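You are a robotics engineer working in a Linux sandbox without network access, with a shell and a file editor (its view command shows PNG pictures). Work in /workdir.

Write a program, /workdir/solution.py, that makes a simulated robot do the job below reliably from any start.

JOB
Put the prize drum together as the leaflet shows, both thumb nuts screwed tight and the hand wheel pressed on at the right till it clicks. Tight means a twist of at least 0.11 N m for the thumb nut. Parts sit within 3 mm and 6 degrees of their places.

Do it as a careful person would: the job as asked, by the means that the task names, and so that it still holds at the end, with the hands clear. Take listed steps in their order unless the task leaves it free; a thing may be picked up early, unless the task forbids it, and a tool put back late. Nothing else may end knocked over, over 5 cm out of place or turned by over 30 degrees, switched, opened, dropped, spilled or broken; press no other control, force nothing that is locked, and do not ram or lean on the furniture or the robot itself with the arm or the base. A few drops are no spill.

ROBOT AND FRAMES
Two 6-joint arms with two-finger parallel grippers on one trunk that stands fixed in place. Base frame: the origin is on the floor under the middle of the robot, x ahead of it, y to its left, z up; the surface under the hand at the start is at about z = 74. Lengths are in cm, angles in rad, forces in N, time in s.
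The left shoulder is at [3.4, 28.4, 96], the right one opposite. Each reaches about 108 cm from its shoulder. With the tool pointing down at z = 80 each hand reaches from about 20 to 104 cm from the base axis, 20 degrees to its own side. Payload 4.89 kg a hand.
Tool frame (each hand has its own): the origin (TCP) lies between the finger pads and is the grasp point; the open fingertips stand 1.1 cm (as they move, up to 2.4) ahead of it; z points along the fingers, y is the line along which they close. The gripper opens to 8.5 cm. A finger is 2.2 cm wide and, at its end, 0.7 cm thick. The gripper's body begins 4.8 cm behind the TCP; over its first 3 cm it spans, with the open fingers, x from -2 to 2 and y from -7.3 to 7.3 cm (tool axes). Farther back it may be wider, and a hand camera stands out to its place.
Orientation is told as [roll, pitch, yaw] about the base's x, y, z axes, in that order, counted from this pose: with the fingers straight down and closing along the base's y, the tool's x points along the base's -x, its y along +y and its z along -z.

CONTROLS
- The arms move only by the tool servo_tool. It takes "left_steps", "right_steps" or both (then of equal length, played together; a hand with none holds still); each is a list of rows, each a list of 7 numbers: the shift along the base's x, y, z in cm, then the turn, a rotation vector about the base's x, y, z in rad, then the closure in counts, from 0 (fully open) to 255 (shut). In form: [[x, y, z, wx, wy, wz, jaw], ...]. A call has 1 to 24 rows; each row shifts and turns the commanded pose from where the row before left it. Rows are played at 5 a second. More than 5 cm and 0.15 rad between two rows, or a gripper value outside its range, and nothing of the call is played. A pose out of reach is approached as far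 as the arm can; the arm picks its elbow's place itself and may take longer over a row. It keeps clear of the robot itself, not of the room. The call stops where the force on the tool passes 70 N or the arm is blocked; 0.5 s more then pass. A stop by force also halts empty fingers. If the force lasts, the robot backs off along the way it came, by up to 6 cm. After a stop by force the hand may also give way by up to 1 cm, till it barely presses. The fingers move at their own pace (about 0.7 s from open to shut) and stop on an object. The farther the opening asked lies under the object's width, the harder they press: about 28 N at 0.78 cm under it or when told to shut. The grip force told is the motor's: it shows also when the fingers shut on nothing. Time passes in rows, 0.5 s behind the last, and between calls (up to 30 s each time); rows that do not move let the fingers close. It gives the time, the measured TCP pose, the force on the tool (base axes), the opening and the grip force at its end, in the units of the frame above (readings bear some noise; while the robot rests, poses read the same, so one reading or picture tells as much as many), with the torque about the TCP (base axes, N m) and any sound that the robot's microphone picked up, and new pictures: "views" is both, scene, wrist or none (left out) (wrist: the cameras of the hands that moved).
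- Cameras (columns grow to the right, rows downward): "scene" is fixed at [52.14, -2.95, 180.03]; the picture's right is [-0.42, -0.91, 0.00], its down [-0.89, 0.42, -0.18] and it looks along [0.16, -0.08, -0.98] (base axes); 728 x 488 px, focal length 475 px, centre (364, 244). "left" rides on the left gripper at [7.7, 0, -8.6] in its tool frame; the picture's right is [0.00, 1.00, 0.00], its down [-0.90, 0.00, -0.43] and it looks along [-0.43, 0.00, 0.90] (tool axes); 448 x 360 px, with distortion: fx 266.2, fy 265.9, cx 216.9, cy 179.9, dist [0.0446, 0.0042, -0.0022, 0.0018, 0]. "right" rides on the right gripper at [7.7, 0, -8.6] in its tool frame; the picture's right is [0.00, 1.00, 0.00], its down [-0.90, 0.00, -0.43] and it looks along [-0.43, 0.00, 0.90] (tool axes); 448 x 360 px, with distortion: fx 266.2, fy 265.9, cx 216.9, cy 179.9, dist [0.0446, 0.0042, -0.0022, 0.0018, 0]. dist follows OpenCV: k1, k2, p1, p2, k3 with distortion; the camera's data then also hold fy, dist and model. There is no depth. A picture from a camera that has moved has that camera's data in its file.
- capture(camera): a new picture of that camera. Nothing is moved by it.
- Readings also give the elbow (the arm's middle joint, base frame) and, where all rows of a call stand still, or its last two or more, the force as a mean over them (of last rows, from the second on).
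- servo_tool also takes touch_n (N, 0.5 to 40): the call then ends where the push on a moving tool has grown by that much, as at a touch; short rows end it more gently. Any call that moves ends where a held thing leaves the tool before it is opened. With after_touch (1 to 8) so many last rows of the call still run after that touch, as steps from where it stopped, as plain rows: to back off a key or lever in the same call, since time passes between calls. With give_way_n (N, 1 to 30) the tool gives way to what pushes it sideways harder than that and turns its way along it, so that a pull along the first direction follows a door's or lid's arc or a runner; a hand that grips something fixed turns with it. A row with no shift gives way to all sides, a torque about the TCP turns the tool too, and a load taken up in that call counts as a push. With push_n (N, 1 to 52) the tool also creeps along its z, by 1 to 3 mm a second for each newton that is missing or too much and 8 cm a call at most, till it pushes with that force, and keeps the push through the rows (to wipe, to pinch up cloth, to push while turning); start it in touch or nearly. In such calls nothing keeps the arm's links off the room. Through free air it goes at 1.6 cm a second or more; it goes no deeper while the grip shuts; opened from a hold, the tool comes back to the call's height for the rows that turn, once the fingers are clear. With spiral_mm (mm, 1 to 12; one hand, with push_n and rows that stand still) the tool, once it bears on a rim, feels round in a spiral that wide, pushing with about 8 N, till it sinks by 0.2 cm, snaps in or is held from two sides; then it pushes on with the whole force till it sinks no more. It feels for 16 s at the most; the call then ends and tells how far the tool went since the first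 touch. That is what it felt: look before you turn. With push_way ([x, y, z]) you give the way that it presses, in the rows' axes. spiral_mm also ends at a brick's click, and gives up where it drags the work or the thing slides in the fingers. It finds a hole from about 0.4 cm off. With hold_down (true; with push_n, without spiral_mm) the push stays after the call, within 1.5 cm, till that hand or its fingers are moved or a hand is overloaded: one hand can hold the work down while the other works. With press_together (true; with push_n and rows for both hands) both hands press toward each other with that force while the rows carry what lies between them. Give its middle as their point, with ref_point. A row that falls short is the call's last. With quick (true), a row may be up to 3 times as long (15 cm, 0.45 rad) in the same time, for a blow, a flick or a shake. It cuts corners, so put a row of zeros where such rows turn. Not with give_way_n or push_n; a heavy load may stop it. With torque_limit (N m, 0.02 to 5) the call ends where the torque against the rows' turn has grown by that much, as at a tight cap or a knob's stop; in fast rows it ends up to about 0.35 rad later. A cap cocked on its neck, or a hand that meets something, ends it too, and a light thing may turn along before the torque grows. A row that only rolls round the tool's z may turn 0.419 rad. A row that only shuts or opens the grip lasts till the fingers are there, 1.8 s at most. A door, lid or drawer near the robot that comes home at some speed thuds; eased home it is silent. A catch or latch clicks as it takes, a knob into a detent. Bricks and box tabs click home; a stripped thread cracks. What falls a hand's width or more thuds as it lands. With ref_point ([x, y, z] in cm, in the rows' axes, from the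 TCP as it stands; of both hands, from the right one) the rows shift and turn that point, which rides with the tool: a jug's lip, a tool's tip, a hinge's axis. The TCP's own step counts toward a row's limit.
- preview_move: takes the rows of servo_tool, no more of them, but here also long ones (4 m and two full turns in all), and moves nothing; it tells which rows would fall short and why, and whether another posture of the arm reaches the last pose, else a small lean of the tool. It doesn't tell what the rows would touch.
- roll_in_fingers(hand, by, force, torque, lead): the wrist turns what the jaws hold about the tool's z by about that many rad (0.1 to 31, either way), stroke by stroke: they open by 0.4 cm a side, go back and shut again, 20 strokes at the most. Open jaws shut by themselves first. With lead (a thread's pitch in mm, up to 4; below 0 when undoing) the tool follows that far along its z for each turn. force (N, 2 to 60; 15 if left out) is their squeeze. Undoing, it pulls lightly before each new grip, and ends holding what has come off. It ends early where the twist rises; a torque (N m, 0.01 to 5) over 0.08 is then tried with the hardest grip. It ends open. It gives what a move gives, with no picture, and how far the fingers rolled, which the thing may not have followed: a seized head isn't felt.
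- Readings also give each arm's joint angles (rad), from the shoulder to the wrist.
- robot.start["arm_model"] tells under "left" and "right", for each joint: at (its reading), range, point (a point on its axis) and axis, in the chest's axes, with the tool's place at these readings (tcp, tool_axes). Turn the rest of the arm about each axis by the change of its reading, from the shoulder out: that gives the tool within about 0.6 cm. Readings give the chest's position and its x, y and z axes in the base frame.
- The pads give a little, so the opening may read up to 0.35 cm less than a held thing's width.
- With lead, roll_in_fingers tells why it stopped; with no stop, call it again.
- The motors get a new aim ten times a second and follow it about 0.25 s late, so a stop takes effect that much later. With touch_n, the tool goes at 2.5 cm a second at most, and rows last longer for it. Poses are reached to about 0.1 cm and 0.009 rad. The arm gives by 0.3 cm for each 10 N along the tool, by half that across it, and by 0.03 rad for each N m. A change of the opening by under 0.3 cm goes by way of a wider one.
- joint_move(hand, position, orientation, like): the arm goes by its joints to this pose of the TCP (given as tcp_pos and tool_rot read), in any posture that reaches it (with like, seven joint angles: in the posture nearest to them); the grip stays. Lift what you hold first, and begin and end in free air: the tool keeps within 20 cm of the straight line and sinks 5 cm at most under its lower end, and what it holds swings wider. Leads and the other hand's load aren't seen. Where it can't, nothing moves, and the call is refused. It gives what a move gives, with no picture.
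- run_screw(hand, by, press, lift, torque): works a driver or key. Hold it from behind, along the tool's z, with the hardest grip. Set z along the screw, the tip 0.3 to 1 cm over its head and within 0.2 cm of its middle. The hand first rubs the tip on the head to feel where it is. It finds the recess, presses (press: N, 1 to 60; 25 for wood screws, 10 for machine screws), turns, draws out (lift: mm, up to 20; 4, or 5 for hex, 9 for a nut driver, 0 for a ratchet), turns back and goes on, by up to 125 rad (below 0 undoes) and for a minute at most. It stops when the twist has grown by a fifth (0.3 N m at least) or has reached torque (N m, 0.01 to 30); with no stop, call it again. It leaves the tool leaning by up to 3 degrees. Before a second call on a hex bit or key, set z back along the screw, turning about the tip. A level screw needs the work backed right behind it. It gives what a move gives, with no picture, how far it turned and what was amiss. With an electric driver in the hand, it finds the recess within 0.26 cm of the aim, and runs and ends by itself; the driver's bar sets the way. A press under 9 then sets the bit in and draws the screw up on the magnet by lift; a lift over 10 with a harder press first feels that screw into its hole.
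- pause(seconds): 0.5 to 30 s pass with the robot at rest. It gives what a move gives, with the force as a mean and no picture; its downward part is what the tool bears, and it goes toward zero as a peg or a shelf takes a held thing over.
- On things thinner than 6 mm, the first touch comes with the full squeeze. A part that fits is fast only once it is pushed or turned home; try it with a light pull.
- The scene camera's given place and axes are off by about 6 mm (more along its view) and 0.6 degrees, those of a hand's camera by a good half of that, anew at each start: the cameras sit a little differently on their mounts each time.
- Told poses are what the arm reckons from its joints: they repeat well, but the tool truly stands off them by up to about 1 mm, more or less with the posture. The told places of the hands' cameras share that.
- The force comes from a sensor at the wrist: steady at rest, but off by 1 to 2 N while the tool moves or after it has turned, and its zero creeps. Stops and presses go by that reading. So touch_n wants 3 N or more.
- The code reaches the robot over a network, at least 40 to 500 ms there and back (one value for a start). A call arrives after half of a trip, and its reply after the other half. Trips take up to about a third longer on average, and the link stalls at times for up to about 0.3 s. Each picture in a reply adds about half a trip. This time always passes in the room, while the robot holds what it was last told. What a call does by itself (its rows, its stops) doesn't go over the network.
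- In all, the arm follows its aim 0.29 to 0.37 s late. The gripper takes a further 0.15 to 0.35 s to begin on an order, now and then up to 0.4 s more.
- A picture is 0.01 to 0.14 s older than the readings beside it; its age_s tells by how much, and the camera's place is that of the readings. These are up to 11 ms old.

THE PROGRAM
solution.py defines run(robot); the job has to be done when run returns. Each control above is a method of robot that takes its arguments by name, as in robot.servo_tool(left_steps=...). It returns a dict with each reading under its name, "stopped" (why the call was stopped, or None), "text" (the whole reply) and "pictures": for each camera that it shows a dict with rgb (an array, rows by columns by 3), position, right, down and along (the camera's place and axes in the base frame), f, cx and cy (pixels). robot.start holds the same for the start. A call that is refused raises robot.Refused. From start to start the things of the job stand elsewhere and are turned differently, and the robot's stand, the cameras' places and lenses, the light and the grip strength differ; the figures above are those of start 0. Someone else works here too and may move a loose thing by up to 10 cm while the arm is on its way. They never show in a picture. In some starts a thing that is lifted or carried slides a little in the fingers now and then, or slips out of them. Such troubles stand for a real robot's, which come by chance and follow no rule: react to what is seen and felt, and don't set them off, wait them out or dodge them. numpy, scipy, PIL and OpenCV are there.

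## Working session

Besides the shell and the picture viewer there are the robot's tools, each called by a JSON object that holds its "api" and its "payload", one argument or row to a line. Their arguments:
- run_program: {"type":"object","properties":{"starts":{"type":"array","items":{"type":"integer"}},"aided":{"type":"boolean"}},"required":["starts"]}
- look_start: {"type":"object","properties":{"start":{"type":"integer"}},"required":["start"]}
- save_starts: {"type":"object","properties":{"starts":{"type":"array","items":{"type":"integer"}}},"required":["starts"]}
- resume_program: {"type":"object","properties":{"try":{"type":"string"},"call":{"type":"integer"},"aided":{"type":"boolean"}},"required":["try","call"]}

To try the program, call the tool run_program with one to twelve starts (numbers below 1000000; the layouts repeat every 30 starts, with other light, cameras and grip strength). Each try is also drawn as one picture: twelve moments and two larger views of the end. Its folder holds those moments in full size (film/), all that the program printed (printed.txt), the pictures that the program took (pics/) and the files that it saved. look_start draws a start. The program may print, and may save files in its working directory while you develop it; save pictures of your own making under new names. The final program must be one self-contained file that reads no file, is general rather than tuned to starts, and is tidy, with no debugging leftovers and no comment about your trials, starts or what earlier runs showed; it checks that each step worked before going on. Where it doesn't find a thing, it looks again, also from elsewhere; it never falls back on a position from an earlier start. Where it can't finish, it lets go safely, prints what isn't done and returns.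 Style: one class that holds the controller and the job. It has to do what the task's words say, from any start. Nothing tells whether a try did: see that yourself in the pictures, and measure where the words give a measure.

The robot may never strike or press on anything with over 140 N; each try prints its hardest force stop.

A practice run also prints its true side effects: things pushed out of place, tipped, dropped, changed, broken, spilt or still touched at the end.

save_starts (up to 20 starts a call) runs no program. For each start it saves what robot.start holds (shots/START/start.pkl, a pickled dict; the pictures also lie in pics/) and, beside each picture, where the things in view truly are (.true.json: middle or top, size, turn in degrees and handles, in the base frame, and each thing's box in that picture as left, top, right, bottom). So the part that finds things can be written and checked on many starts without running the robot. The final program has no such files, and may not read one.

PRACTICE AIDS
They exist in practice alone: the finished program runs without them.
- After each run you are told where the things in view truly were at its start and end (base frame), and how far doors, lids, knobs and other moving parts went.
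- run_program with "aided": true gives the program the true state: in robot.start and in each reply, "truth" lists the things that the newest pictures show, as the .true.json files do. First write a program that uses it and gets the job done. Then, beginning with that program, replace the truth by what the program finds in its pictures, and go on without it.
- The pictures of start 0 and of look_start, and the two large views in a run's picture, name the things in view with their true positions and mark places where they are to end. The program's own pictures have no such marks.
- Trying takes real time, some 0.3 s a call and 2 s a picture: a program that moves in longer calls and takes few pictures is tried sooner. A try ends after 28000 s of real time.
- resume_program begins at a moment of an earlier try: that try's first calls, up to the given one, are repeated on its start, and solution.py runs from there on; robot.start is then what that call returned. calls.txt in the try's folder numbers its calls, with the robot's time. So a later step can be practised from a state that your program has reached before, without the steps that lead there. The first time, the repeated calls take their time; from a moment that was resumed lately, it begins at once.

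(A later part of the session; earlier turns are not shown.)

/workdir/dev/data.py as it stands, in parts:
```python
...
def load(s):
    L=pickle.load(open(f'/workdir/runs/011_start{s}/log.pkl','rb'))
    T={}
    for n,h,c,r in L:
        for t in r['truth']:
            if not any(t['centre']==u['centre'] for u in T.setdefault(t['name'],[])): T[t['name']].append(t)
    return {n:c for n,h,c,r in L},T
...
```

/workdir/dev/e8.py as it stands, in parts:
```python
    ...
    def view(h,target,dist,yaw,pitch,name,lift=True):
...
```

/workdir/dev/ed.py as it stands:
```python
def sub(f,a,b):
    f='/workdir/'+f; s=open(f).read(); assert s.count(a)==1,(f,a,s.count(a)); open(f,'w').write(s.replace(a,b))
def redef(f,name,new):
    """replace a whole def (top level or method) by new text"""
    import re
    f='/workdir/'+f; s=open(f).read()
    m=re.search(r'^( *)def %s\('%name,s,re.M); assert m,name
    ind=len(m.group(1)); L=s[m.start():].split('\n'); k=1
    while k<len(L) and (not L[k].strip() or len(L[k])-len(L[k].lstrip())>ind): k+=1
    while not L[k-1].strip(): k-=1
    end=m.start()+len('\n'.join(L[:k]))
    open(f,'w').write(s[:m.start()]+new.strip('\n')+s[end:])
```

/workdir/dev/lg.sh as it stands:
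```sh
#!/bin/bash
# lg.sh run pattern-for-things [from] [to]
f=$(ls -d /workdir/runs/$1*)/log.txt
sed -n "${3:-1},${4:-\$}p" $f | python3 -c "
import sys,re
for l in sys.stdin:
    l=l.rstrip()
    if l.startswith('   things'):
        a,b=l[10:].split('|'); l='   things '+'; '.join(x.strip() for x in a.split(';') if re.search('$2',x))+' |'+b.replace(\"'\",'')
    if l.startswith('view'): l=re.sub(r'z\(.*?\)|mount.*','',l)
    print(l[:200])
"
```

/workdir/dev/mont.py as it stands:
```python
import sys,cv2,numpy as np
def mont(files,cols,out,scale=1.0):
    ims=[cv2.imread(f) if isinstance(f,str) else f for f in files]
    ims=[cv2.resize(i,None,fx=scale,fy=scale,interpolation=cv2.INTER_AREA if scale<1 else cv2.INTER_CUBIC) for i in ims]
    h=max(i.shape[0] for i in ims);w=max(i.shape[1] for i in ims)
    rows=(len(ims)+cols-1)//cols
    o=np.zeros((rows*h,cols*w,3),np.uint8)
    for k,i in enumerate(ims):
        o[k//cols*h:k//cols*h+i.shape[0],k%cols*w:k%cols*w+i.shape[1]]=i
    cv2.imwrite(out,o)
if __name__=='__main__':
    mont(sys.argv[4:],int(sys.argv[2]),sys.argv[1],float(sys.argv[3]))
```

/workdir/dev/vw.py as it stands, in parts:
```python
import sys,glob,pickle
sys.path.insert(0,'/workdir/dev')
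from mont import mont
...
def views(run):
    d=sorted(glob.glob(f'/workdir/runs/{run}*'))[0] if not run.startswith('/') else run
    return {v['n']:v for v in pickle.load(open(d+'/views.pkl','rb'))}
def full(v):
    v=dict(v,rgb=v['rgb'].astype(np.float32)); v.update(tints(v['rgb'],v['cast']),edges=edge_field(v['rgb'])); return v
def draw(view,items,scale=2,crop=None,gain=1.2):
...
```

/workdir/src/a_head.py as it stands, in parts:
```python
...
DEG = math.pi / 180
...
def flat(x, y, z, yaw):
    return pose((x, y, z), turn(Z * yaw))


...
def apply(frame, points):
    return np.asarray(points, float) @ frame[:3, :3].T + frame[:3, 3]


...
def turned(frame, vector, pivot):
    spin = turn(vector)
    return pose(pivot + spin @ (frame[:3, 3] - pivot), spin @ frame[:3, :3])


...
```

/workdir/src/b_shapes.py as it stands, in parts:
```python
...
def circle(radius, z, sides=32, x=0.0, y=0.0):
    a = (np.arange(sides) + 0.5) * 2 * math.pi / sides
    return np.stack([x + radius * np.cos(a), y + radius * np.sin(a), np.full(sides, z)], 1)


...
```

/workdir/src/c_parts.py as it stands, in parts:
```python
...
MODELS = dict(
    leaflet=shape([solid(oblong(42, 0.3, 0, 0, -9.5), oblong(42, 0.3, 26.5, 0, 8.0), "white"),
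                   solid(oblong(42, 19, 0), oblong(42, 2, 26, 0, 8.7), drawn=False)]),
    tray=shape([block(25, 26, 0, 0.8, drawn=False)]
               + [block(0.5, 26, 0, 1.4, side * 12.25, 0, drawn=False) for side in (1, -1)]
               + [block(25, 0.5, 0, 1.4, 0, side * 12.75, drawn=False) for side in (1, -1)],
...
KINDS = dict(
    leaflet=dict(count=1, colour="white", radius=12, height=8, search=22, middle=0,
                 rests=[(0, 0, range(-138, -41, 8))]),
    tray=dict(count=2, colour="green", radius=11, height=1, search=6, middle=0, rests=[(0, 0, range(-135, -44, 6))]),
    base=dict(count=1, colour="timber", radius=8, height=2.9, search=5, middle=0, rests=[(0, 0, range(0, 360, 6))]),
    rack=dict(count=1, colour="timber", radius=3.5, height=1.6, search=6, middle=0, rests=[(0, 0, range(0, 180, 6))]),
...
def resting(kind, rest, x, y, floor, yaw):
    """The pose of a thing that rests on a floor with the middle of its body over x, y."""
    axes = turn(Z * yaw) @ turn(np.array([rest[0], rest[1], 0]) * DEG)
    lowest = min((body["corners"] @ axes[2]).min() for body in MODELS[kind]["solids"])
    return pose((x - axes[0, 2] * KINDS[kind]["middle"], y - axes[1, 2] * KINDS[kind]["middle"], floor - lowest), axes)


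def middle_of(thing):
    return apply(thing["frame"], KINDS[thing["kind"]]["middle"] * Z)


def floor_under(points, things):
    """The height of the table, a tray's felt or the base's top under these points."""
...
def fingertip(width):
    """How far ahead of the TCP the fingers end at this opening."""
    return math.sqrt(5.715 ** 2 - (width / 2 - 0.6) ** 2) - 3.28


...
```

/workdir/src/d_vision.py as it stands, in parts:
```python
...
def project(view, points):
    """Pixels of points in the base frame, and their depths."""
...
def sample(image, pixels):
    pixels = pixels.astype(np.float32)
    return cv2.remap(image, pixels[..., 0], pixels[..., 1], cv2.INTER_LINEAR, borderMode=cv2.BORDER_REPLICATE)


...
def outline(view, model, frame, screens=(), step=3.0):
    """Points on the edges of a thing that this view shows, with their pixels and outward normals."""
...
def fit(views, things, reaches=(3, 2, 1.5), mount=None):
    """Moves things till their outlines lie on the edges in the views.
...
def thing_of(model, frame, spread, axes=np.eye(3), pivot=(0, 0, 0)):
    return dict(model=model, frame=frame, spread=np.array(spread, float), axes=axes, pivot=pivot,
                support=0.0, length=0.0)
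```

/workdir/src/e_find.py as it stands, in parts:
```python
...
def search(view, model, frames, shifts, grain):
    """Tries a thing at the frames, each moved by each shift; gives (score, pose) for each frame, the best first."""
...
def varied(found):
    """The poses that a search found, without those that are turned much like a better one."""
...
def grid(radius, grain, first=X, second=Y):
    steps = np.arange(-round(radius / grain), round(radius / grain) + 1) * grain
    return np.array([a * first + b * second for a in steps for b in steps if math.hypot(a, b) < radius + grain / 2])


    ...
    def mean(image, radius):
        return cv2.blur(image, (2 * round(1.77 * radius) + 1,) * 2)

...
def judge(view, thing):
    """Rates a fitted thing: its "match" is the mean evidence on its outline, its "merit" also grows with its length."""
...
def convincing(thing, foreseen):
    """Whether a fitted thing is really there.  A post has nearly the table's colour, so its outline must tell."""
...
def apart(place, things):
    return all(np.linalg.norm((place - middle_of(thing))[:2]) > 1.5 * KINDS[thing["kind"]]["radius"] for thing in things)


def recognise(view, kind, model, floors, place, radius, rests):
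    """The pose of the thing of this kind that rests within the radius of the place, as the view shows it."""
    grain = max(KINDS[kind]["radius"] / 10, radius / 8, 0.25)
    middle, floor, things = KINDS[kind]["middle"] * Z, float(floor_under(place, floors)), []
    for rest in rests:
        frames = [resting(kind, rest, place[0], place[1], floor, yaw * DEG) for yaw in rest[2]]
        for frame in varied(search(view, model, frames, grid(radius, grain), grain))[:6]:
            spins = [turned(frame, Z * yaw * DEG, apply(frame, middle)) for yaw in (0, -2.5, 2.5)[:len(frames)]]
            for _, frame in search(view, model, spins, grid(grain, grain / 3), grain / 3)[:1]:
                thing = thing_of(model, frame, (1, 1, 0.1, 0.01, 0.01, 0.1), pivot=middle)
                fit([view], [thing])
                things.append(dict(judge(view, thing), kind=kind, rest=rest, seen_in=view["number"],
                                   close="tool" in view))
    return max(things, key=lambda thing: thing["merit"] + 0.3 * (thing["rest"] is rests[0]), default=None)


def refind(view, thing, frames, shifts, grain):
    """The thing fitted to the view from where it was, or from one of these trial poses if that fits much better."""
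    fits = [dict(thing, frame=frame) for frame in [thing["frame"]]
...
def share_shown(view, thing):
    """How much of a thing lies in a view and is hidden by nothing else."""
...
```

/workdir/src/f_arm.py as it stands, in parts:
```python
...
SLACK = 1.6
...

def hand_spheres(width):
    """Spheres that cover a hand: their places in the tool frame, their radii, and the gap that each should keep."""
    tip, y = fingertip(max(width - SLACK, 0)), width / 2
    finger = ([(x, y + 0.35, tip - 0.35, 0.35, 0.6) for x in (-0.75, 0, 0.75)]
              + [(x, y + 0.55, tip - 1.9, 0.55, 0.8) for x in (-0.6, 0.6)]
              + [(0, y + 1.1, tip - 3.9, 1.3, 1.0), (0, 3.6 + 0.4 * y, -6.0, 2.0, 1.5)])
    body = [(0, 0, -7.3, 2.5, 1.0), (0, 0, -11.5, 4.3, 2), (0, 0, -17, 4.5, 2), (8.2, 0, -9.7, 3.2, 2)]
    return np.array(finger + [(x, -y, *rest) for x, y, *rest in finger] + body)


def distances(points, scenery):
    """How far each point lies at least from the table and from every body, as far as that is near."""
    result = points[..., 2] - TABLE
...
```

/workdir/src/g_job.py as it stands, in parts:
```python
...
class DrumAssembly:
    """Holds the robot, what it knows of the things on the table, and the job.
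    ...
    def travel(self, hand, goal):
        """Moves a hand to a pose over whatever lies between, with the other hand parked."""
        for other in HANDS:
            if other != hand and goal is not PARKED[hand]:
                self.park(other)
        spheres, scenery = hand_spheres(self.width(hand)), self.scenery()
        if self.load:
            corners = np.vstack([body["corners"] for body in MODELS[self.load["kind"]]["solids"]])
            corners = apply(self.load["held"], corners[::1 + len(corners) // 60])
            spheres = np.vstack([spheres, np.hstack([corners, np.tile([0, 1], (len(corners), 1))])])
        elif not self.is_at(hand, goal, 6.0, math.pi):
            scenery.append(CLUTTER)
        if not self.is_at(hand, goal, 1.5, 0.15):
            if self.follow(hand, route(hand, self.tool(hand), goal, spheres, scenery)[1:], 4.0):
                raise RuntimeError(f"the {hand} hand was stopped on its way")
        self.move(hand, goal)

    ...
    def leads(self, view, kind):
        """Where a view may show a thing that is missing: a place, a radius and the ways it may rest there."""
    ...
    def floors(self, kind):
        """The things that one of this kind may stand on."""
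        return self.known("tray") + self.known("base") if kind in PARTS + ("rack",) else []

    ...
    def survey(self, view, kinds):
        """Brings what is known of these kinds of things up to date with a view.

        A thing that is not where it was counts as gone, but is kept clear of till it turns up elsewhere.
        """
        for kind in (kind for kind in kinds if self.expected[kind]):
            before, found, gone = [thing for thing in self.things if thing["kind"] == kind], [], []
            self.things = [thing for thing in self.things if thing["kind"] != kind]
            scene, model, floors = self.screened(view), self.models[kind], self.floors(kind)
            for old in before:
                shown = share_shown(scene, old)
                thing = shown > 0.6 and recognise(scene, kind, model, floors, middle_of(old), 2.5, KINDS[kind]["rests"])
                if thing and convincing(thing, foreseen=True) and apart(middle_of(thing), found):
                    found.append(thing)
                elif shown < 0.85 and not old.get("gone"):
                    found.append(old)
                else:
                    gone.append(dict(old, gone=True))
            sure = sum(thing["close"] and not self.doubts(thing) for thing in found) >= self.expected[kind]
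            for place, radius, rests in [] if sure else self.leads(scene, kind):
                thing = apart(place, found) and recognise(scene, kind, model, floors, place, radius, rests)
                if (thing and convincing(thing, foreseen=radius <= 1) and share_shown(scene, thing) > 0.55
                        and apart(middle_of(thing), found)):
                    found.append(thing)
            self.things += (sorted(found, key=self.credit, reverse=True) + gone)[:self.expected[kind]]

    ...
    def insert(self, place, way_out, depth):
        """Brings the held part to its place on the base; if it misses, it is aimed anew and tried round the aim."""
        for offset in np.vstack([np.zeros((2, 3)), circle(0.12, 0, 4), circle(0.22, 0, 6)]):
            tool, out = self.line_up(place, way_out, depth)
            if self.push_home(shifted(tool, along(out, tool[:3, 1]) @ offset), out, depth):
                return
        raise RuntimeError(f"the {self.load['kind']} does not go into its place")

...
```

View /workdir/v/m.png

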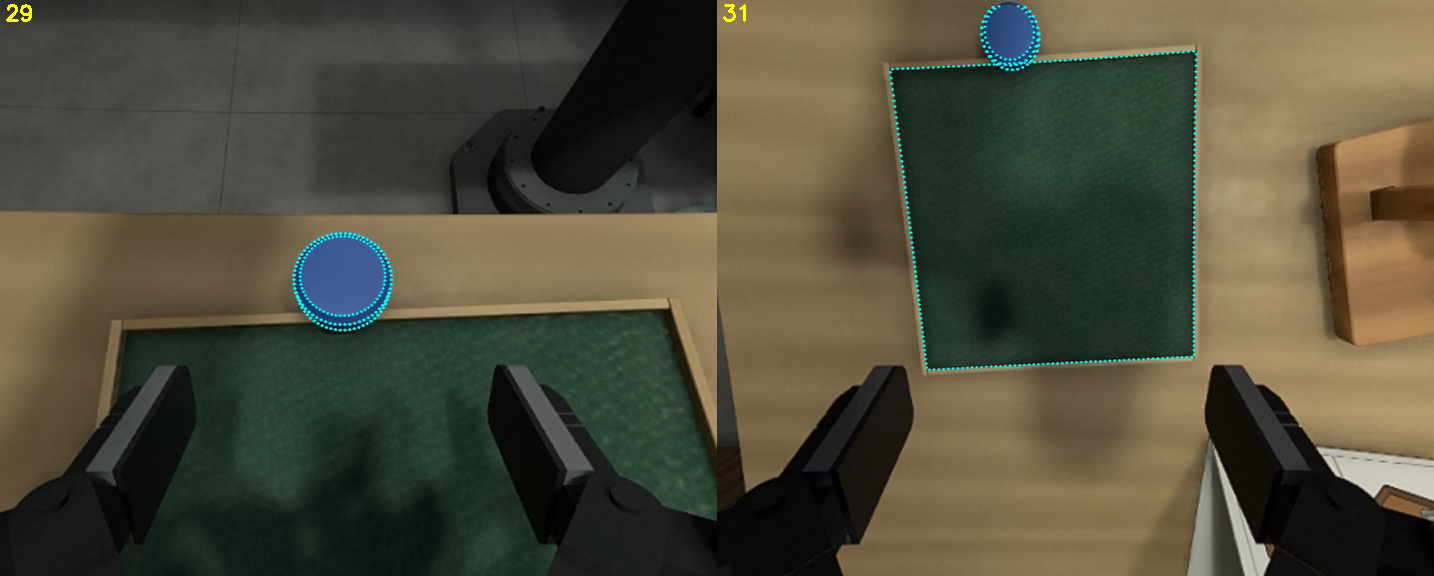

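```bash
cd /workdir && dev/lg.sh 018_start75 'leaf|tray|base' 1 16; for r in runs/018*; do echo $r $(grep -c "missing \['leaflet" $r/log.txt); done; python dev/vw.py 018_start75 3 1.2; python - <<'EOF'
import json,glob,numpy as np
L=[]
for f in sorted(glob.glob('/workdir/shots/*/pics/*scene*.true.json')):
    T=json.load(open(f)); T=T if isinstance(T,list) else T.get('things',T)
    d={t['name']:t for t in T}
    l=[t for t in T if 'leaflet' in t['name']]; b=[t for t in T if t['name']=='drum base']
    if l: L.append([*l[0]['centre'],l[0]['yaw'],*(b[0]['centre'][:2] if b else [np.nan]*2)])
L=np.array(L); np.set_printoptions(suppress=True); print(len(L),np.nanmin(L,0),np.nanmax(L,0), np.nanmin(L[:,:2]-L[:,4:],0),np.nanmax(L[:,:2]-L[:,4:],0))
EOF
```

```text
view 1 left c0 t0 (57.97 30.79 104.81)y180 
view 2 right c0 t0 (58.78 -14.22 104.71)y180 
view 3 scene c9 t14
     rejected  leaflet (97.5 -9.8 74.0) r0 m0.72 s0.52
   things tray(66.5 -45.3 73.9) r0 y-86 m1.65 s0.94 | missing [leaflet, tray, base, rack, post, dish, nut]
view 4 right c11 t31 (57.28 -59.98 101.55)y180 
   things tray(66.5 -46.5 73.9) r0 y-87 m1.78 s0.99 | missing [leaflet, tray, base, rack, post, dish, nut]
view 5 right c16 t41 (57.26 -35.04 101.55)y-180 
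     rejected  post (71.8 -21.3 75.1) r90 m0.93 s0.68
     rejected  post (66.7 -7.2 75.1) r90 m0.78 s0.62
     rejected  post (64.3 -12.9 75.1) r90 m0.71 s0.63
     rejected  post (65.0 -11.2 75.1) r90 m0.74 s0.57
     rejected  post (64.5 -12.3 75.1) r90 m0.79 s0.62
     rejected  post (67.1 -6.5 75.1) r90 m0.81 s0.64
   things tray(66.5 -46.5 74.0) r0 y-87 m1.77 s0.98 | missing [leaflet, tray, base, rack, post, dish, nut]
view 6 right c18 t53 (57.28 -10.01 101.59)y-180 
runs/018_start70 12
runs/018_start72 26
runs/018_start73 0
runs/018_start74 11
runs/018_start75 15
runs/018_start76 0
runs/018_start77 13
runs/018_start79 0
14 [ 89.1 -15.9  87.3 -97.   53.1 -17.4] [105.1  -1.1  87.3 -74.   77.6  -1.6] [24.7 -6.1] [39.1  3.9]
```

View /workdir/v/m.png

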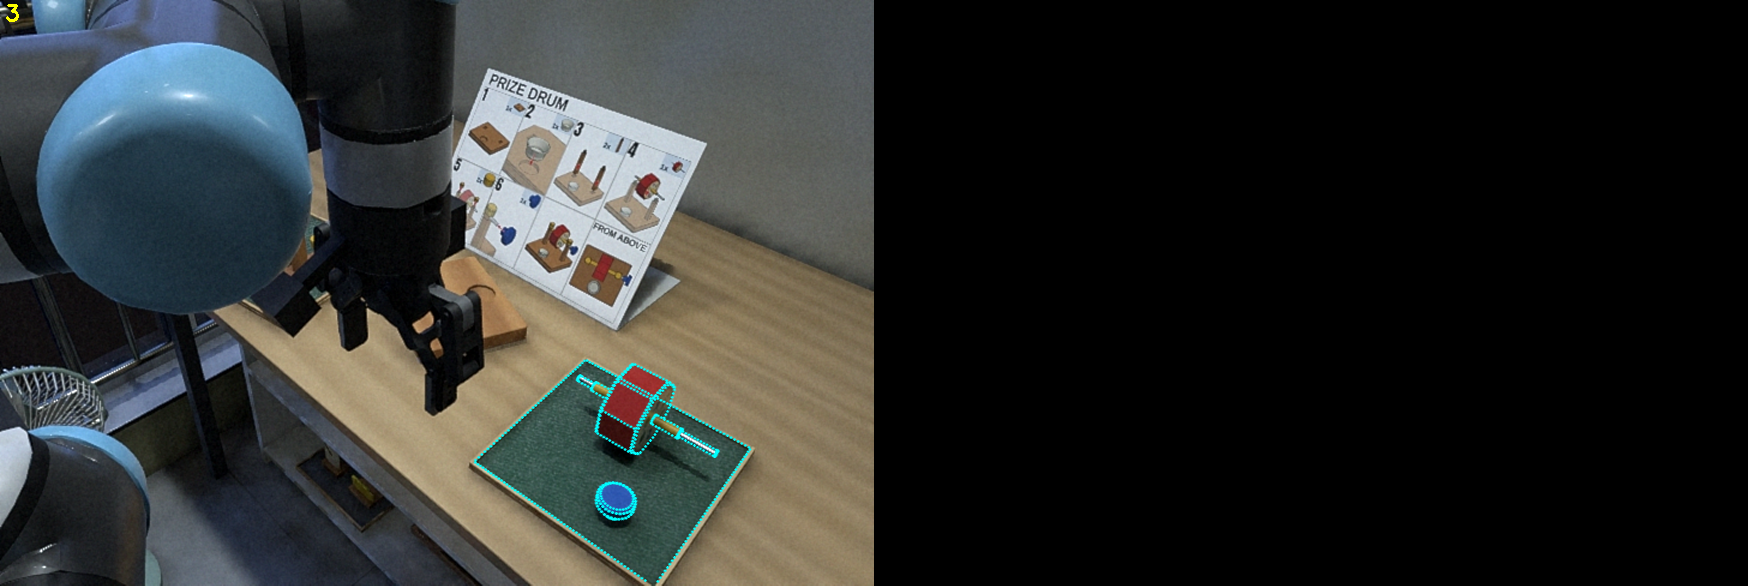

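```bash
cd /workdir && dev/lg.sh 018_start72 'dish|post' 1 125 | cut -c1-170
```

```text
view 1 left c0 t0 (66.05 36.49 105.36)y180 
view 2 right c0 t0 (60.84 -19.35 103.77)y180 
view 3 scene c9 t12
     rejected  nut (104.0 -28.3 75.3) r90 m0.78 s0.59
   things post(80.0 13.4 80.8) r0 y10 m0.55 s0.86; post(71.1 12.3 80.8) r0 y9 m0.46 s0.91; dish(90.1 8.2 75.1) r0 y-0 m1.60 s1.00 | missing [leaflet]
view 4 right c14 t36 (75.62 -43.81 101.51)y150 
     rejected  post (67.5 -20.1 77.9) r90 m0.79 s0.61
     rejected  post (67.5 -20.1 77.9) r90 m0.79 s0.61
     rejected  dish (100.4 -22.5 76.3) r76 m0.71 s0.79
     rejected  nut (79.6 -37.8 76.1) r90 m0.84 s0.43
   things  | missing [leaflet]
view 5 right c18 t52 (74.50 -14.80 101.47)y135 
   things dish(91.4 9.0 76.3) r76 y-44 m1.64 s1.00 | missing [leaflet]
view 6 left c27 t74 (74.37 19.94 101.58)y-135 
   things post(71.8 12.4 80.8) r0 y-174 m0.76 s0.73; post(80.7 13.6 80.8) r0 y6 m0.74 s0.73; dish(90.9 8.5 75.1) r0 y-0 m1.33 s0.80 | missing [leaflet]
=== mount dish c27 t74 cpu 36
  plan dish 1.5 left 5.4 (90.48 8.45 77.47)z(0.25 0.07 -0.97)y-165
view 7 left c30 t83 (88.70 7.98 84.21)y-165 
   things dish(90.8 8.4 75.1) r0 y1 m1.29 s0.89 | missing [leaflet]
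  plan dish 0.8 left 5.4 (90.38 8.29 77.47)z(0.25 0.07 -0.96)y-164
    c35 l 5 (90.42 8.37 77.80) F(-0.4 0.3 3.0) w 7.05
!! reach_for c39 the fingers missed the dish
view 8 scene c50 t113
     rejected  nut (104.0 -28.3 75.3) r90 m0.76 s0.55
   things post(80.0 13.4 80.8) r0 y10 m0.54 s0.86; post(71.1 12.3 80.8) r0 y8 m0.45 s0.88; dish(94.4 3.7 75.1) r0 y0 m1.58 s1.00 | missing [leaflet]
view 9 right c55 t140 (75.60 -43.85 101.57)y150 
     rejected  post (67.5 -20.1 77.9) r90 m0.80 s0.58
     rejected  post (67.5 -20.1 77.9) r90 m0.80 s0.58
     rejected  nut (79.6 -37.8 76.1) r90 m0.84 s0.44
   things  | missing [leaflet]
view 10 right c60 t155 (74.45 -14.79 101.50)y135 
     rejected  post (102.6 -26.9 80.0) r0 m0.89 s0.66
   things dish(95.9 4.3 76.3) r76 y-60 m1.57 s0.93 | missing [leaflet]
view 11 left c69 t179 (74.42 19.48 101.45)y-135 
   things post(73.3 14.1 75.6) r90 y-83 m0.80 s0.79; post(80.7 13.6 80.8) r0 y6 m0.73 s0.73; dish(95.7 3.7 76.3) r76 y-117 m1.36 s0.89 | missing [leaflet]
view 12 right c78 t198 (71.62 -14.57 94.79)y-180 
   refind base (73.54 -12.97 73.90)z(-0.00 -0.00 1.00)y-73 moved (-0.07 0.08 0.02) (0.0 -0.1 -0.2) m1.30 s0.95 L249
   refind sits (68.79 -14.84 76.10)z(-0.00 0.00 1.00)y-73 moved (0.42 0.12 0.02) (-0.1 -0.1 -0.0) m0.22 s0.29 L57
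     rejected foreseen dish (68.8 -14.8 77.2) r0 m0.22 s0.29
  sits dish False
=== mount dish c78 t198 cpu 73
  plan dish 4.9 left 5.4 (94.45 4.33 78.48)z(0.24 -0.13 -0.96)y153
view 13 left c86 t215 (92.71 5.20 85.20)y152 
   things dish(95.0 3.8 75.1) r0 y-0 m1.27 s0.93 | missing [leaflet]
  plan dish 1.8 left 5.4 (94.66 4.41 77.33)z(0.25 -0.44 -0.86)y120
view 14 left c91 t222 (92.85 7.52 83.42)y119 
   things dish(95.0 3.8 75.1) r0 y0 m1.08 s0.76 | missing [leaflet]
  plan dish 1.6 left 5.4 (94.59 4.43 77.33)z(0.25 -0.44 -0.86)y120
    c96 l 5 (94.64 4.51 77.25) F(0.0 0.1 -0.6) w 6.99
    c103 l  (69.22 -15.73 82.28) F(0.1 0.5 -0.8) w 0.0 stopped in row 18 (left hand): the held thing left the tool
!! call c103 the dish is no longer between the fingers
view 15 scene c114 t260
     rejected  post (71.9 55.3 75.1) r90 m0.77 s0.65
     rejected  nut (104.0 -28.3 75.3) r90 m0.77 s0.56
   things post(78.5 11.8 75.6) r90 y96 m0.92 s0.86; post(71.2 12.3 80.8) r0 y8 m0.44 s0.89; dish(72.8 -14.9 77.9) r0 y0 m1.62 s1.00 | missing [leaflet]
view 16 right c117 t285 (75.55 -43.85 101.49)y150 
     rejected  post (67.5 -20.1 77.9) r90 m0.80 s0.61
     rejected  post (67.5 -20.1 77.9) r90 m0.80 s0.61
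     rejected  nut (79.6 -37.8 76.1) r90 m0.74 s0.52
   things dish(73.5 -14.0 79.1) r76 y-3 m1.65 s1.00 | missing [leaflet]
view 17 right c122 t301 (68.17 -12.04 101.14)y165 
     rejected  post (108.7 -28.2 75.1) r90 m0.85 s0.72
     rejected  post (108.7 -28.2 75.1) r90 m0.85 s0.72
     rejected  post (104.0 -26.6 80.0) r0 m0.75 s0.57
     rejected  post (107.6 -34.2 75.1) r90 m0.73 s0.61
   things dish(73.5 -14.8 77.9) r0 y-0 m1.61 s0.88 | missing [leaflet]
view 18 left c131 t323 (74.43 19.51 101.44)y-135 
     rejected  post (72.8 -2.5 77.6) r90 m0.88 s0.41
     rejected  post (72.8 -2.5 77.6) r90 m0.87 s0.42
     rejected  post (84.0 50.9 75.1) r90 m0.75 s0.63
   things post(73.4 14.1 75.6) r90 y-82 m0.81 s0.80; post(80.7 13.6 80.8) r0 y-175 m0.71 s0.73 | missing [leaflet]
view 19 right c138 t344 (71.61 -14.53 94.71)y-180 
   refind base (73.54 -12.96 73.93)z(-0.00 -0.01 1.00)y-73 moved (-0.00 0.02 -0.01) (0.0 -0.0 -0.2) m1.30 s0.94 L249
   refind sits (68.89 -14.32 76.10)z(-0.00 -0.01 1.00)y-73 moved (-0.06 0.36 -0.02) (0.1 -0.1 -0.0) m0.17 s0.31 L48
     rejected foreseen dish (68.9 -14.3 77.2) r0 m0.17 s0.31
  sits dish False
=== mount dish c138 t344 cpu 116
  plan dish 0.9 right 5.4 (73.48 -14.75 80.31)z(0.00 -0.00 -1.00)y150
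view 20 right c143 t351 (73.44 -14.74 87.32)y150 
   things dish(73.4 -14.9 77.9) r0 y0 m1.71 s0.92 | missing [leaflet]
  plan dish 0.6 right 5.4 (73.44 -14.85 80.31)z(0.00 -0.00 -1.00)y150
    c147 r 5 (73.45 -14.82 80.33) F(0.3 0.0 -0.3) w 7.05
view 21 right c155 t369 (70.79 -15.62 81.81)y152
   refind load (70.77 -15.62 78.22)z(0.00 -0.00 1.00)y2 moved (0.00 -0.00 0.06) (0.2 -0.1 -0.0) m1.12 s0.96 L126
   refind base (73.41 -13.07 74.00)z(-0.00 -0.00 1.00)y-73 moved (-0.13 -0.11 0.00) (0.1 -0.1 0.2) m1.17 s0.77 L328
    c157 r 12 (68.48 -14.59 79.74) F(-0.3 -0.5 0.1) w 5.36 stopped in row 23 (right hand): touch
  push dish True (68.43 -14.61 79.77)z(0.00 0.01 -1.00)y152 err (0.05 0.02 -0.03)
view 22 right c163 t383 (68.45 -14.68 86.71)y152 
   refind base (73.51 -13.03 73.99)z(0.00 -0.00 1.00)y-73 moved (0.10 0.05 -0.01) (0.0 0.1 -0.2) m1.36 s0.87 L351
   refind sits (68.48 -14.55 76.20)z(-0.00 -0.00 1.00)y-73 moved (-0.00 -0.06 0.00) (0.2 0.1 0.1) m1.67 s1.00 L72
  sits dish True
=== mount post c163 t383 cpu 117
  plan post 1000.8 right 1.6 (76.63 14.51 75.60)z(-0.99 -0.13 -0.00)y-83
  plan post 1.3 right 2.2 (80.62 13.59 84.09)z(0.26 0.03 -0.97)y-175
view 23 right c168 t392 (78.83 13.47 90.87)y-175
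   things post(80.7 13.5 80.8) r0 y8 m1.01 s0.89 | missing [leaflet]
  plan post 0.6 right 2.2 (80.65 13.46 84.05)z(0.26 0.04 -0.97)y-172
  plan post 1000.5 right 1.6 (76.63 14.51 75.60)z(-0.99 -0.13 -0.00)y-83
    c173 r 5 (80.63 13.37 84.08) F(-0.3 0.3 1.3) w 3.8
view 24 right c184 t417 (79.12 -20.97 87.64)y106
   refind load (79.13 -21.09 78.38)z(-0.00 0.01 1.00)y-74 moved (0.01 -0.03 -0.07) (-0.7 0.1 0.1) m1.07 s0.94 L301
   refind base (73.43 -13.14 74.00)z(-0.00 0.00 1.00)y-73 moved (-0.08 -0.11 0.00) (-0.0 -0.0 0.3) m1.44 s0.90 L173
    c188 r 12 (78.28 -18.74 84.66) F(0.1 -2.5 0.5) w 2.2
    c189 r 12 (78.27 -18.74 84.09) F(-0.1 -0.6 1.4) w 2.2 stopped in row 17 (right hand): touch
  push post True (78.30 -18.72 84.07)z(0.07 -0.24 -0.97)y107 err (-0.03 -0.02 0.02)
view 25 right c195 t438 (77.71 -17.01 90.89)y107
   refind base (73.44 -13.11 73.99)z(-0.00 -0.00 1.00)y-73 moved (0.01 0.03 -0.01) (0.0 -0.1 -0.1) m1.52 s0.92 L213
   refind sits (78.31 -18.75 74.77)z(-0.00 -0.00 1.00)y-73 moved (0.02 -0.01 -0.03) (0.1 -0.0 0.4) m0.92 s0.84 L197
  sits post True
=== mount post c195 t438 cpu 120
  plan post 1000.9 right 1.6 (76.63 14.51 75.60)z(-0.99 -0.13 -0.00)y-83
!! approach c195 the post lies where no hand can take it
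view 26 scene c198 t445
     rejected foreseen post (79.6 13.4 80.8) r0 m0.18 s0.29
     rejected  nut (104.0 -28.4 75.3) r90 m0.75 s0.61
   things post(71.2 12.3 80.8) r0 y7 m0.44 s0.91 | missing [leaflet]
view 27 right c203 t469 (75.54 -43.88 101.50)y150
     rejected  post (67.5 -20.1 77.9) r90 m0.81 s0.61
     rejected  post (67.5 -20.1 77.9) r90 m0.81 s0.61
   things  | missing [leaflet]
view 28 right c205 t482 (74.49 -14.79 101.49)y135
     rejected foreseen post (78.9 13.5 80.8) r0 m0.22 s0.21
   things  | missing [leaflet]
view 29 left c214 t504 (74.48 19.58 101.50)y-135 
   things post(71.8 12.4 80.8) r0 y-175 m0.71 s0.73 | missing [leaflet]
```

```bash
cd /workdir && cat > dev/lf.py <<'EOF'
import sys; sys.path.insert(0,'/workdir/dev')
from vw import *
ims=[]
for r in sys.argv[1:]:
    V=views(r); v=V[3]
    t=[t for n in V for t in V[n]['truth'] or [] if 'leaflet' in t['name']]
    t=t[0] if t else None
    print(r,t and (t['centre'],t['yaw'],t['size']), v['camera'][:3,3])
    it=[]
    if t:
        f=flat(*t['centre'][:2],74,t['yaw']*DEG); it=[(MODELS['leaflet'],f)]
    im=draw(v,it,1.0); cv2.putText(im,r,(50,20),0,0.7,(0,255,255),2); ims.append(im)
mont(ims,2,'/workdir/v/m.png',1)
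EOF
python dev/lf.py 018_start70 018_start72 018_start74 018_start77; for r in 70 74 77; do grep -m1 -A3 'view 3 ' runs/018_start$r/log.txt | cut -c1-150; done; ls shots | wc -l
```

```text
018_start70 ([102.9, -14.1, 87.3], -96.0, [42.0, 19.3, 26.5]) [ 48.19  -5.5  184.79]
018_start72 ([109.0, -15.3, 87.3], -99.0, [42.0, 19.3, 26.5]) [ 58.24  -2.46 182.69]
018_start74 ([105.1, -15.9, 87.3], -91.0, [42.0, 19.3, 26.5]) [ 49.46   0.01 184.42]
018_start77 ([103.1, -8.1, 87.3], -86.0, [42.0, 19.3, 26.5]) [ 51.52 -10.44 181.33]
view 3 scene c8 t10  
     rejected  dish (93.1 -32.0 76.3) r76 m0.78 s0.52
   things tray(70.0 20.4 74.1) r0 y-93 m1.93 s0.97; tray(73.5 -45.7 74.1) r0 y-76 m1.84 s0.86; base(73.6 -17.8 74.1) r0 y-15 m1.32 s0.97; rack(71.8 14
view 4 right c13 t34 (75.53 -46.86 101.66)z(-0.23 0.13 -0.96)y150 mount(7.71 -0.19 -8.98)0.84
view 3 scene c9 t13  
     rejected  nut (103.5 -29.5 75.3) r90 m0.72 s0.51
   things tray(69.5 -44.2 73.9) r0 y-87 m1.87 s0.99; tray(68.8 19.3 73.9) r0 y-92 m1.86 s1.00; base(67.5 -10.9 73.9) r0 y-81 m1.15 s0.95; rack(70.7 13
view 4 right c11 t33 (64.53 -44.25 101.10)z(0.00 0.00 -1.00)y180 mount(7.67 0.05 -8.49)0.83
view 3 scene c9 t12  
     rejected  post (111.1 14.2 74.8) r90 m0.75 s0.74
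     rejected  dish (113.8 0.2 75.1) r0 m0.78 s0.79
   things tray(70.7 24.7 74.1) r0 y-91 m1.93 s1.00; tray(69.7 -36.8 74.0) r0 y-96 m1.87 s0.97; base(78.3 -4.2 74.0) r0 y-24 m1.29 s0.96; rack(72.8 19.
30
```

View /workdir/v/m.png

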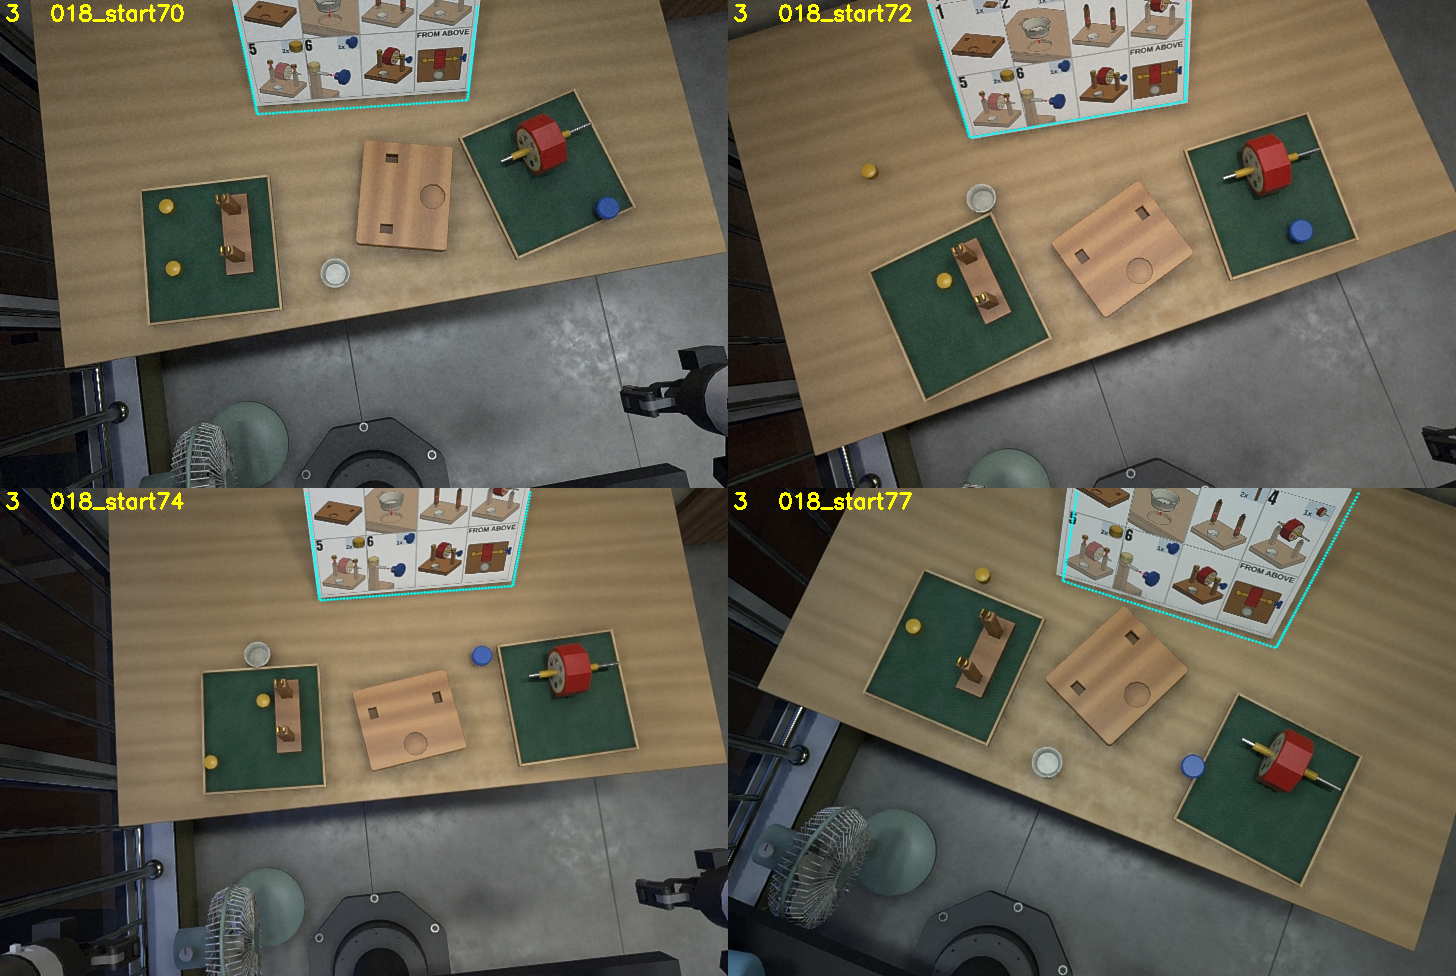

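```bash
cd /workdir && cat dev/p1.py; ls shots/0 shots/0/pics; ls runs | tr '\n' ' '; du -sh runs; nproc
```

```text
import sys; sys.path.insert(0,'/workdir/dev')
from vw import *
import time
kind=sys.argv[2]; NAME=dict(post='drum post',nut='thumb nut',dish='catch dish',wheel='hand wheel',drum='prize drum')[kind]
V=views(sys.argv[1]); ns=[int(a) for a in sys.argv[3].split(',')] if sys.argv[3:] else V
for n in ns:
    v=V[n]
    if v['load'] or not v['truth'] or not v['expected'][kind]: continue
    v=full(v); things=[t for t in v['things'] if t['kind']!=kind]
    if not things: continue
    sc=dict(v,screens=v['screens']+[(t['frame'],t['model']['solids']) for t in things])
    T=[t for t in v['truth'] if t['name']==NAME]
    J=DrumAssembly.__new__(DrumAssembly); J.things=things
    out=[]; t0=time.time()
    for place,radius,rests in J.leads(sc,kind):
        th=recognise(sc,kind,MODELS[kind],J.floors(kind),place,radius,rests)
        if not th: continue
        d=min([np.linalg.norm(middle_of(th)-t['centre']) for t in T]+[99])
        l=outline(sc,th['model'],th['frame']); col=''
        for c in sorted(set(l['colours'])-{None}):
            o=l['colours']==c; col+=' %s%.2f'%(c[0],sample(sc[c],(l['pixels'][o]-2*l['normals'][o])[None]).mean())
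        t='%s r%d m%.2f s%.2f sh%.1f%s'%('T' if d<1.5 else 'f',sum(th['rest'][:2]),th['match'],th['support'],share_shown(sc,th),col)
        if (d<1.5 or th['match']>0.5 and th['support']>0.62 and share_shown(sc,th)>0.5) and t not in out: out.append(t)
    print(n,v['name'][0],len(T),' | '.join(out),'%.0fs'%(time.time()-t0))
shots/0:
pics
start.pkl

shots/0/pics:
000_left.json
000_left.png
000_left.true.json
000_right.json
000_right.png
000_right.true.json
000_scene.json
000_scene.png
000_scene.true.json
003_start2 004_start1 005_start7 006_start7 007_start7 008_start7 009_start7 010_start7 011_start0 011_start11 011_start22 011_start4 011_start5 011_start9 012_start31 012_start32 012_start33 012_start36 012_start37 012_start38 012_start39 012_start40 012_start42 012_start43 012_start44 012_start45 013_start1 014_start1 015_start1 016_start60 016_start62 016_start63 016_start64 016_start65 016_start66 017_start61 017_start66 017_start68 017_start79 018_start70 018_start72 018_start73 018_start74 018_start75 018_start76 018_start77 018_start79 019_start75 020_start75 021_start75 1.3G	runs
2
```

```bash
cd /workdir && python - <<'EOF'
import sys; sys.path.insert(0,'dev')
from ed import *
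redef('src/f_arm.py','hand_spheres','''
def hand_spheres(width):
    """Spheres that cover a hand: their places in the tool frame, their radii, and the gap that each should keep."""
    tip, y = fingertip(max(width - SLACK, 0)), width / 2
    finger = ([(x, y + 0.35, tip - back, 0.35, 0.6) for x in (-0.75, 0.75) for back in (0.35, 0.85, 1.35)]
              + [(x, y + 0.55, tip - back, 0.55, 0.8) for x in (-0.6, 0.6) for back in (1.9, 2.7)]
              + [(0, y + 0.35, tip - 0.35, 0.35, 0.6), (0, y + 1.1, tip - 3.9, 1.3, 1.0),
                 (0, 3.6 + 0.4 * y, -5.7, 2.0, 1.5)])
    body = ([(*point, 0.8, 1.0) for point in circle(4.5, -8.4, 12)]
            + [(0, 0, -7.3, 2.5, 1.0), (0, 0, -13, 5.2, 2), (0, 0, -18, 5.2, 2), (8.2, 0, -9.7, 3.2, 2)])
    return np.array(finger + [(x, -y, *rest) for x, y, *rest in finger] + body)
''')
redef('src/e_find.py','recognise','''
def recognise(view, kind, model, floors, place, radius, rests):
    """The thing of this kind that best fits the view, of those that could rest within the radius of the place."""
    grain = max(KINDS[kind]["radius"] / 10, radius / 8, 0.25)
    middle, things = KINDS[kind]["middle"] * Z, []
    for rest, floor in itertools.product(rests, set(floor_under(place + grid(radius, radius / 2), floors))):
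        frames = [resting(kind, rest, place[0], place[1], floor, yaw * DEG) for yaw in rest[2]]
        for frame in varied(search(view, model, frames, grid(radius, grain), grain))[:6]:
            spins = [turned(frame, Z * yaw * DEG, apply(frame, middle)) for yaw in (0, -2.5, 2.5)[:len(frames)]]
            for _, frame in search(view, model, spins, grid(grain, grain / 3), grain / 3)[:1]:
                thing = dict(thing_of(model, frame, (1, 1, 0.1, 0.01, 0.01, 0.1), pivot=middle),
                             kind=kind, rest=rest, seen_in=view["number"], close="tool" in view)
                fit([view], [thing])
                if (floor_under(middle_of(thing), floors) == floor
                        and share_shown(view, thing) > (0.1 if kind == "leaflet" else 0.55)):
                    things.append(judge(view, thing))
    return max(things, key=lambda thing: thing["merit"] + 0.3 * (thing["rest"] is rests[0]), default=None)
''')
sub('src/g_job.py','''                if (thing and convincing(thing, foreseen=radius <= 1) and share_shown(scene, thing) > 0.55
                        and apart(middle_of(thing), found)):
''','''                if thing and convincing(thing, foreseen=radius <= 1) and apart(middle_of(thing), found):
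''')
EOF
cat > dev/p2.py <<'EOF'
import sys; sys.path.insert(0,'/workdir/dev')
from vw import *
kind='post'
for run in sys.argv[1:]:
  V=views(run)
  for n in V:
    v=V[n]
    if v['load'] or not v['truth'] or not v['expected'][kind]: continue
    v=full(v); v.setdefault('number',n); things=[t for t in v['things'] if t['kind']!=kind]
    if not things: continue
    sc=dict(v,screens=v['screens']+[(t['frame'],t['model']['solids']) for t in things])
    T=[t for t in v['truth'] if t['name']=='drum post']
    J=DrumAssembly.__new__(DrumAssembly); J.things=things; seen=[]
    for place,radius,rests in J.leads(sc,kind):
        th=recognise(sc,kind,MODELS[kind],J.floors(kind),place,radius,rests)
        if not th or not apart(middle_of(th),seen): continue
        seen.append(th)
        d=min([np.linalg.norm(middle_of(th)-t['centre']) for t in T]+[99])
        l=outline(sc,th['model'],th['frame']); o=l['colours']=='yellow'
        y=sample(sc['yellow'],(l['pixels'][o]-1*l['normals'][o])[None]).mean() if o.any() else -1
        P=apply(th['frame'],[b['middle'] for b in th['model']['solids'] if b['colour']=='yellow'])
        y2=sample(sc['yellow'],project(sc,P)[0][None]).mean()
        print(run,n,v['name'][0],'T' if d<(2.5 if v['name']=='scene' else 1.5) else 'f',sum(th['rest'][:2]),'%.2f %.2f %.2f %.2f %.0f'%(th['match'],th['support'],y,y2,radius),flush=True)
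EOF
(python dev/p2.py 016_start60 016_start62 016_start63 016_start64 016_start65 016_start66 017_start61 017_start66 017_start68 > /tmp/p2a.txt 2>&1 &) ; timeout 560 python dev/p2.py 018_start70 018_start72 018_start73 018_start74 018_start75 018_start76 018_start77 018_start79 017_start79 > /tmp/p2b.txt 2>&1; wc -l /tmp/p2?.txt
```

```text
  263 /tmp/p2a.txt
  307 /tmp/p2b.txt
  570 total
```

```bash
cd /workdir && cat /tmp/p2?.txt | python -c "
import sys,numpy as np
R=[l.split() for l in sys.stdin if len(l.split())==10]
np.set_printoptions(suppress=True,precision=2,linewidth=200)
for cam in ('s','lr'):
  for T in 'Tf':
    for rest in ('0','90'):
      for fs in (1,0):
        A=np.array([[float(x) for x in r[5:9]] for r in R if r[2] in cam and r[3]==T and r[4]==rest and (r[9]=='1')==fs])
        if len(A): print(cam,T,rest,'foreseen' if fs else 'free',len(A),*[n+str(np.percentile(A[:,k],[0,10,50,90,100])) for k,n in enumerate(('m','s','y','y2'))])
print([r for r in R if r[3]=='T' and r[4]=='90'])
print(*[r for r in R if r[3]=='f' and float(r[8])>0.2 and float(r[6])>0.5],sep='\n')
"
```

```text
s T 0 foreseen 8 m[0.44 0.44 0.55 0.67 0.68] s[0.7  0.72 0.88 0.9  0.91] y[0.09 0.1  0.18 0.32 0.35] y2[0.   0.03 0.3  0.71 0.82]
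s T 0 free 2 m[0.63 0.64 0.7  0.75 0.76] s[0.8  0.8  0.82 0.84 0.84] y[0.32 0.33 0.34 0.36 0.37] y2[0.76 0.77 0.81 0.85 0.86]
s f 0 foreseen 2 m[-0.03 -0.01  0.07  0.16  0.18] s[0.3  0.3  0.31 0.32 0.32] y[0. 0. 0. 0. 0.] y2[0. 0. 0. 0. 0.]
s f 0 free 5 m[0.38 0.39 0.55 0.59 0.61] s[0.66 0.67 0.7  0.79 0.83] y[0. 0. 0. 0. 0.] y2[0. 0. 0. 0. 0.]
s f 90 free 28 m[0.24 0.29 0.4  0.57 0.82] s[0.29 0.38 0.56 0.62 0.73] y[0.   0.   0.   0.36 0.42] y2[0.  0.  0.  0.5 0.5]
lr T 0 foreseen 59 m[0.53 0.63 0.77 1.02 1.08] s[0.43 0.7  0.81 0.9  0.96] y[0.11 0.24 0.43 0.63 0.83] y2[0.   0.06 0.85 1.   1.  ]
lr T 0 free 4 m[0.67 0.67 0.7  0.82 0.86] s[0.55 0.62 0.81 0.83 0.83] y[0.12 0.19 0.45 0.65 0.69] y2[0.5  0.56 0.85 1.   1.  ]
lr f 0 foreseen 13 m[0.   0.01 0.08 0.29 0.33] s[0.08 0.08 0.22 0.33 0.37] y[0. 0. 0. 0. 0.] y2[0. 0. 0. 0. 0.]
lr f 0 free 18 m[0.09 0.13 0.32 0.46 0.55] s[0.15 0.2  0.36 0.49 0.56] y[0.   0.   0.   0.31 0.34] y2[0.   0.   0.   0.7  0.94]
lr f 90 free 440 m[0.   0.2  0.41 0.67 1.02] s[0.02 0.19 0.34 0.54 0.82] y[-1.  0.  0.  0.  1.] y2[0. 0. 0. 0. 1.]
[]
['016_start60', '8', 's', 'f', '90', '0.38', '0.62', '0.42', '0.50', '4']
['016_start60', '16', 'r', 'f', '90', '0.68', '0.63', '0.39', '0.39', '4']
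['016_start62', '13', 'r', 'f', '90', '0.59', '0.62', '0.89', '0.54', '4']
['016_start62', '15', 'r', 'f', '90', '0.49', '0.65', '1.00', '0.50', '4']
['016_start64', '5', 'r', 'f', '90', '0.76', '0.68', '1.00', '0.50', '4']
['016_start64', '10', 'l', 'f', '90', '0.59', '0.53', '0.26', '0.37', '4']
['016_start65', '10', 'l', 'f', '90', '0.66', '0.65', '0.29', '0.22', '4']
['018_start70', '10', 'r', 'f', '90', '0.60', '0.66', '0.27', '0.46', '4']
['018_start72', '8', 's', 'f', '90', '0.34', '0.61', '0.37', '0.50', '4']
['018_start72', '14', 'l', 'f', '90', '0.48', '0.52', '0.75', '0.66', '4']
['018_start72', '15', 's', 'f', '90', '0.34', '0.62', '0.39', '0.50', '4']
['018_start72', '26', 's', 'f', '90', '0.34', '0.60', '0.36', '0.50', '4']
['018_start72', '30', 'l', 'f', '90', '0.81', '0.52', '0.94', '1.00', '4']
['018_start75', '6', 'r', 'f', '90', '0.35', '0.55', '0.31', '0.52', '4']
```

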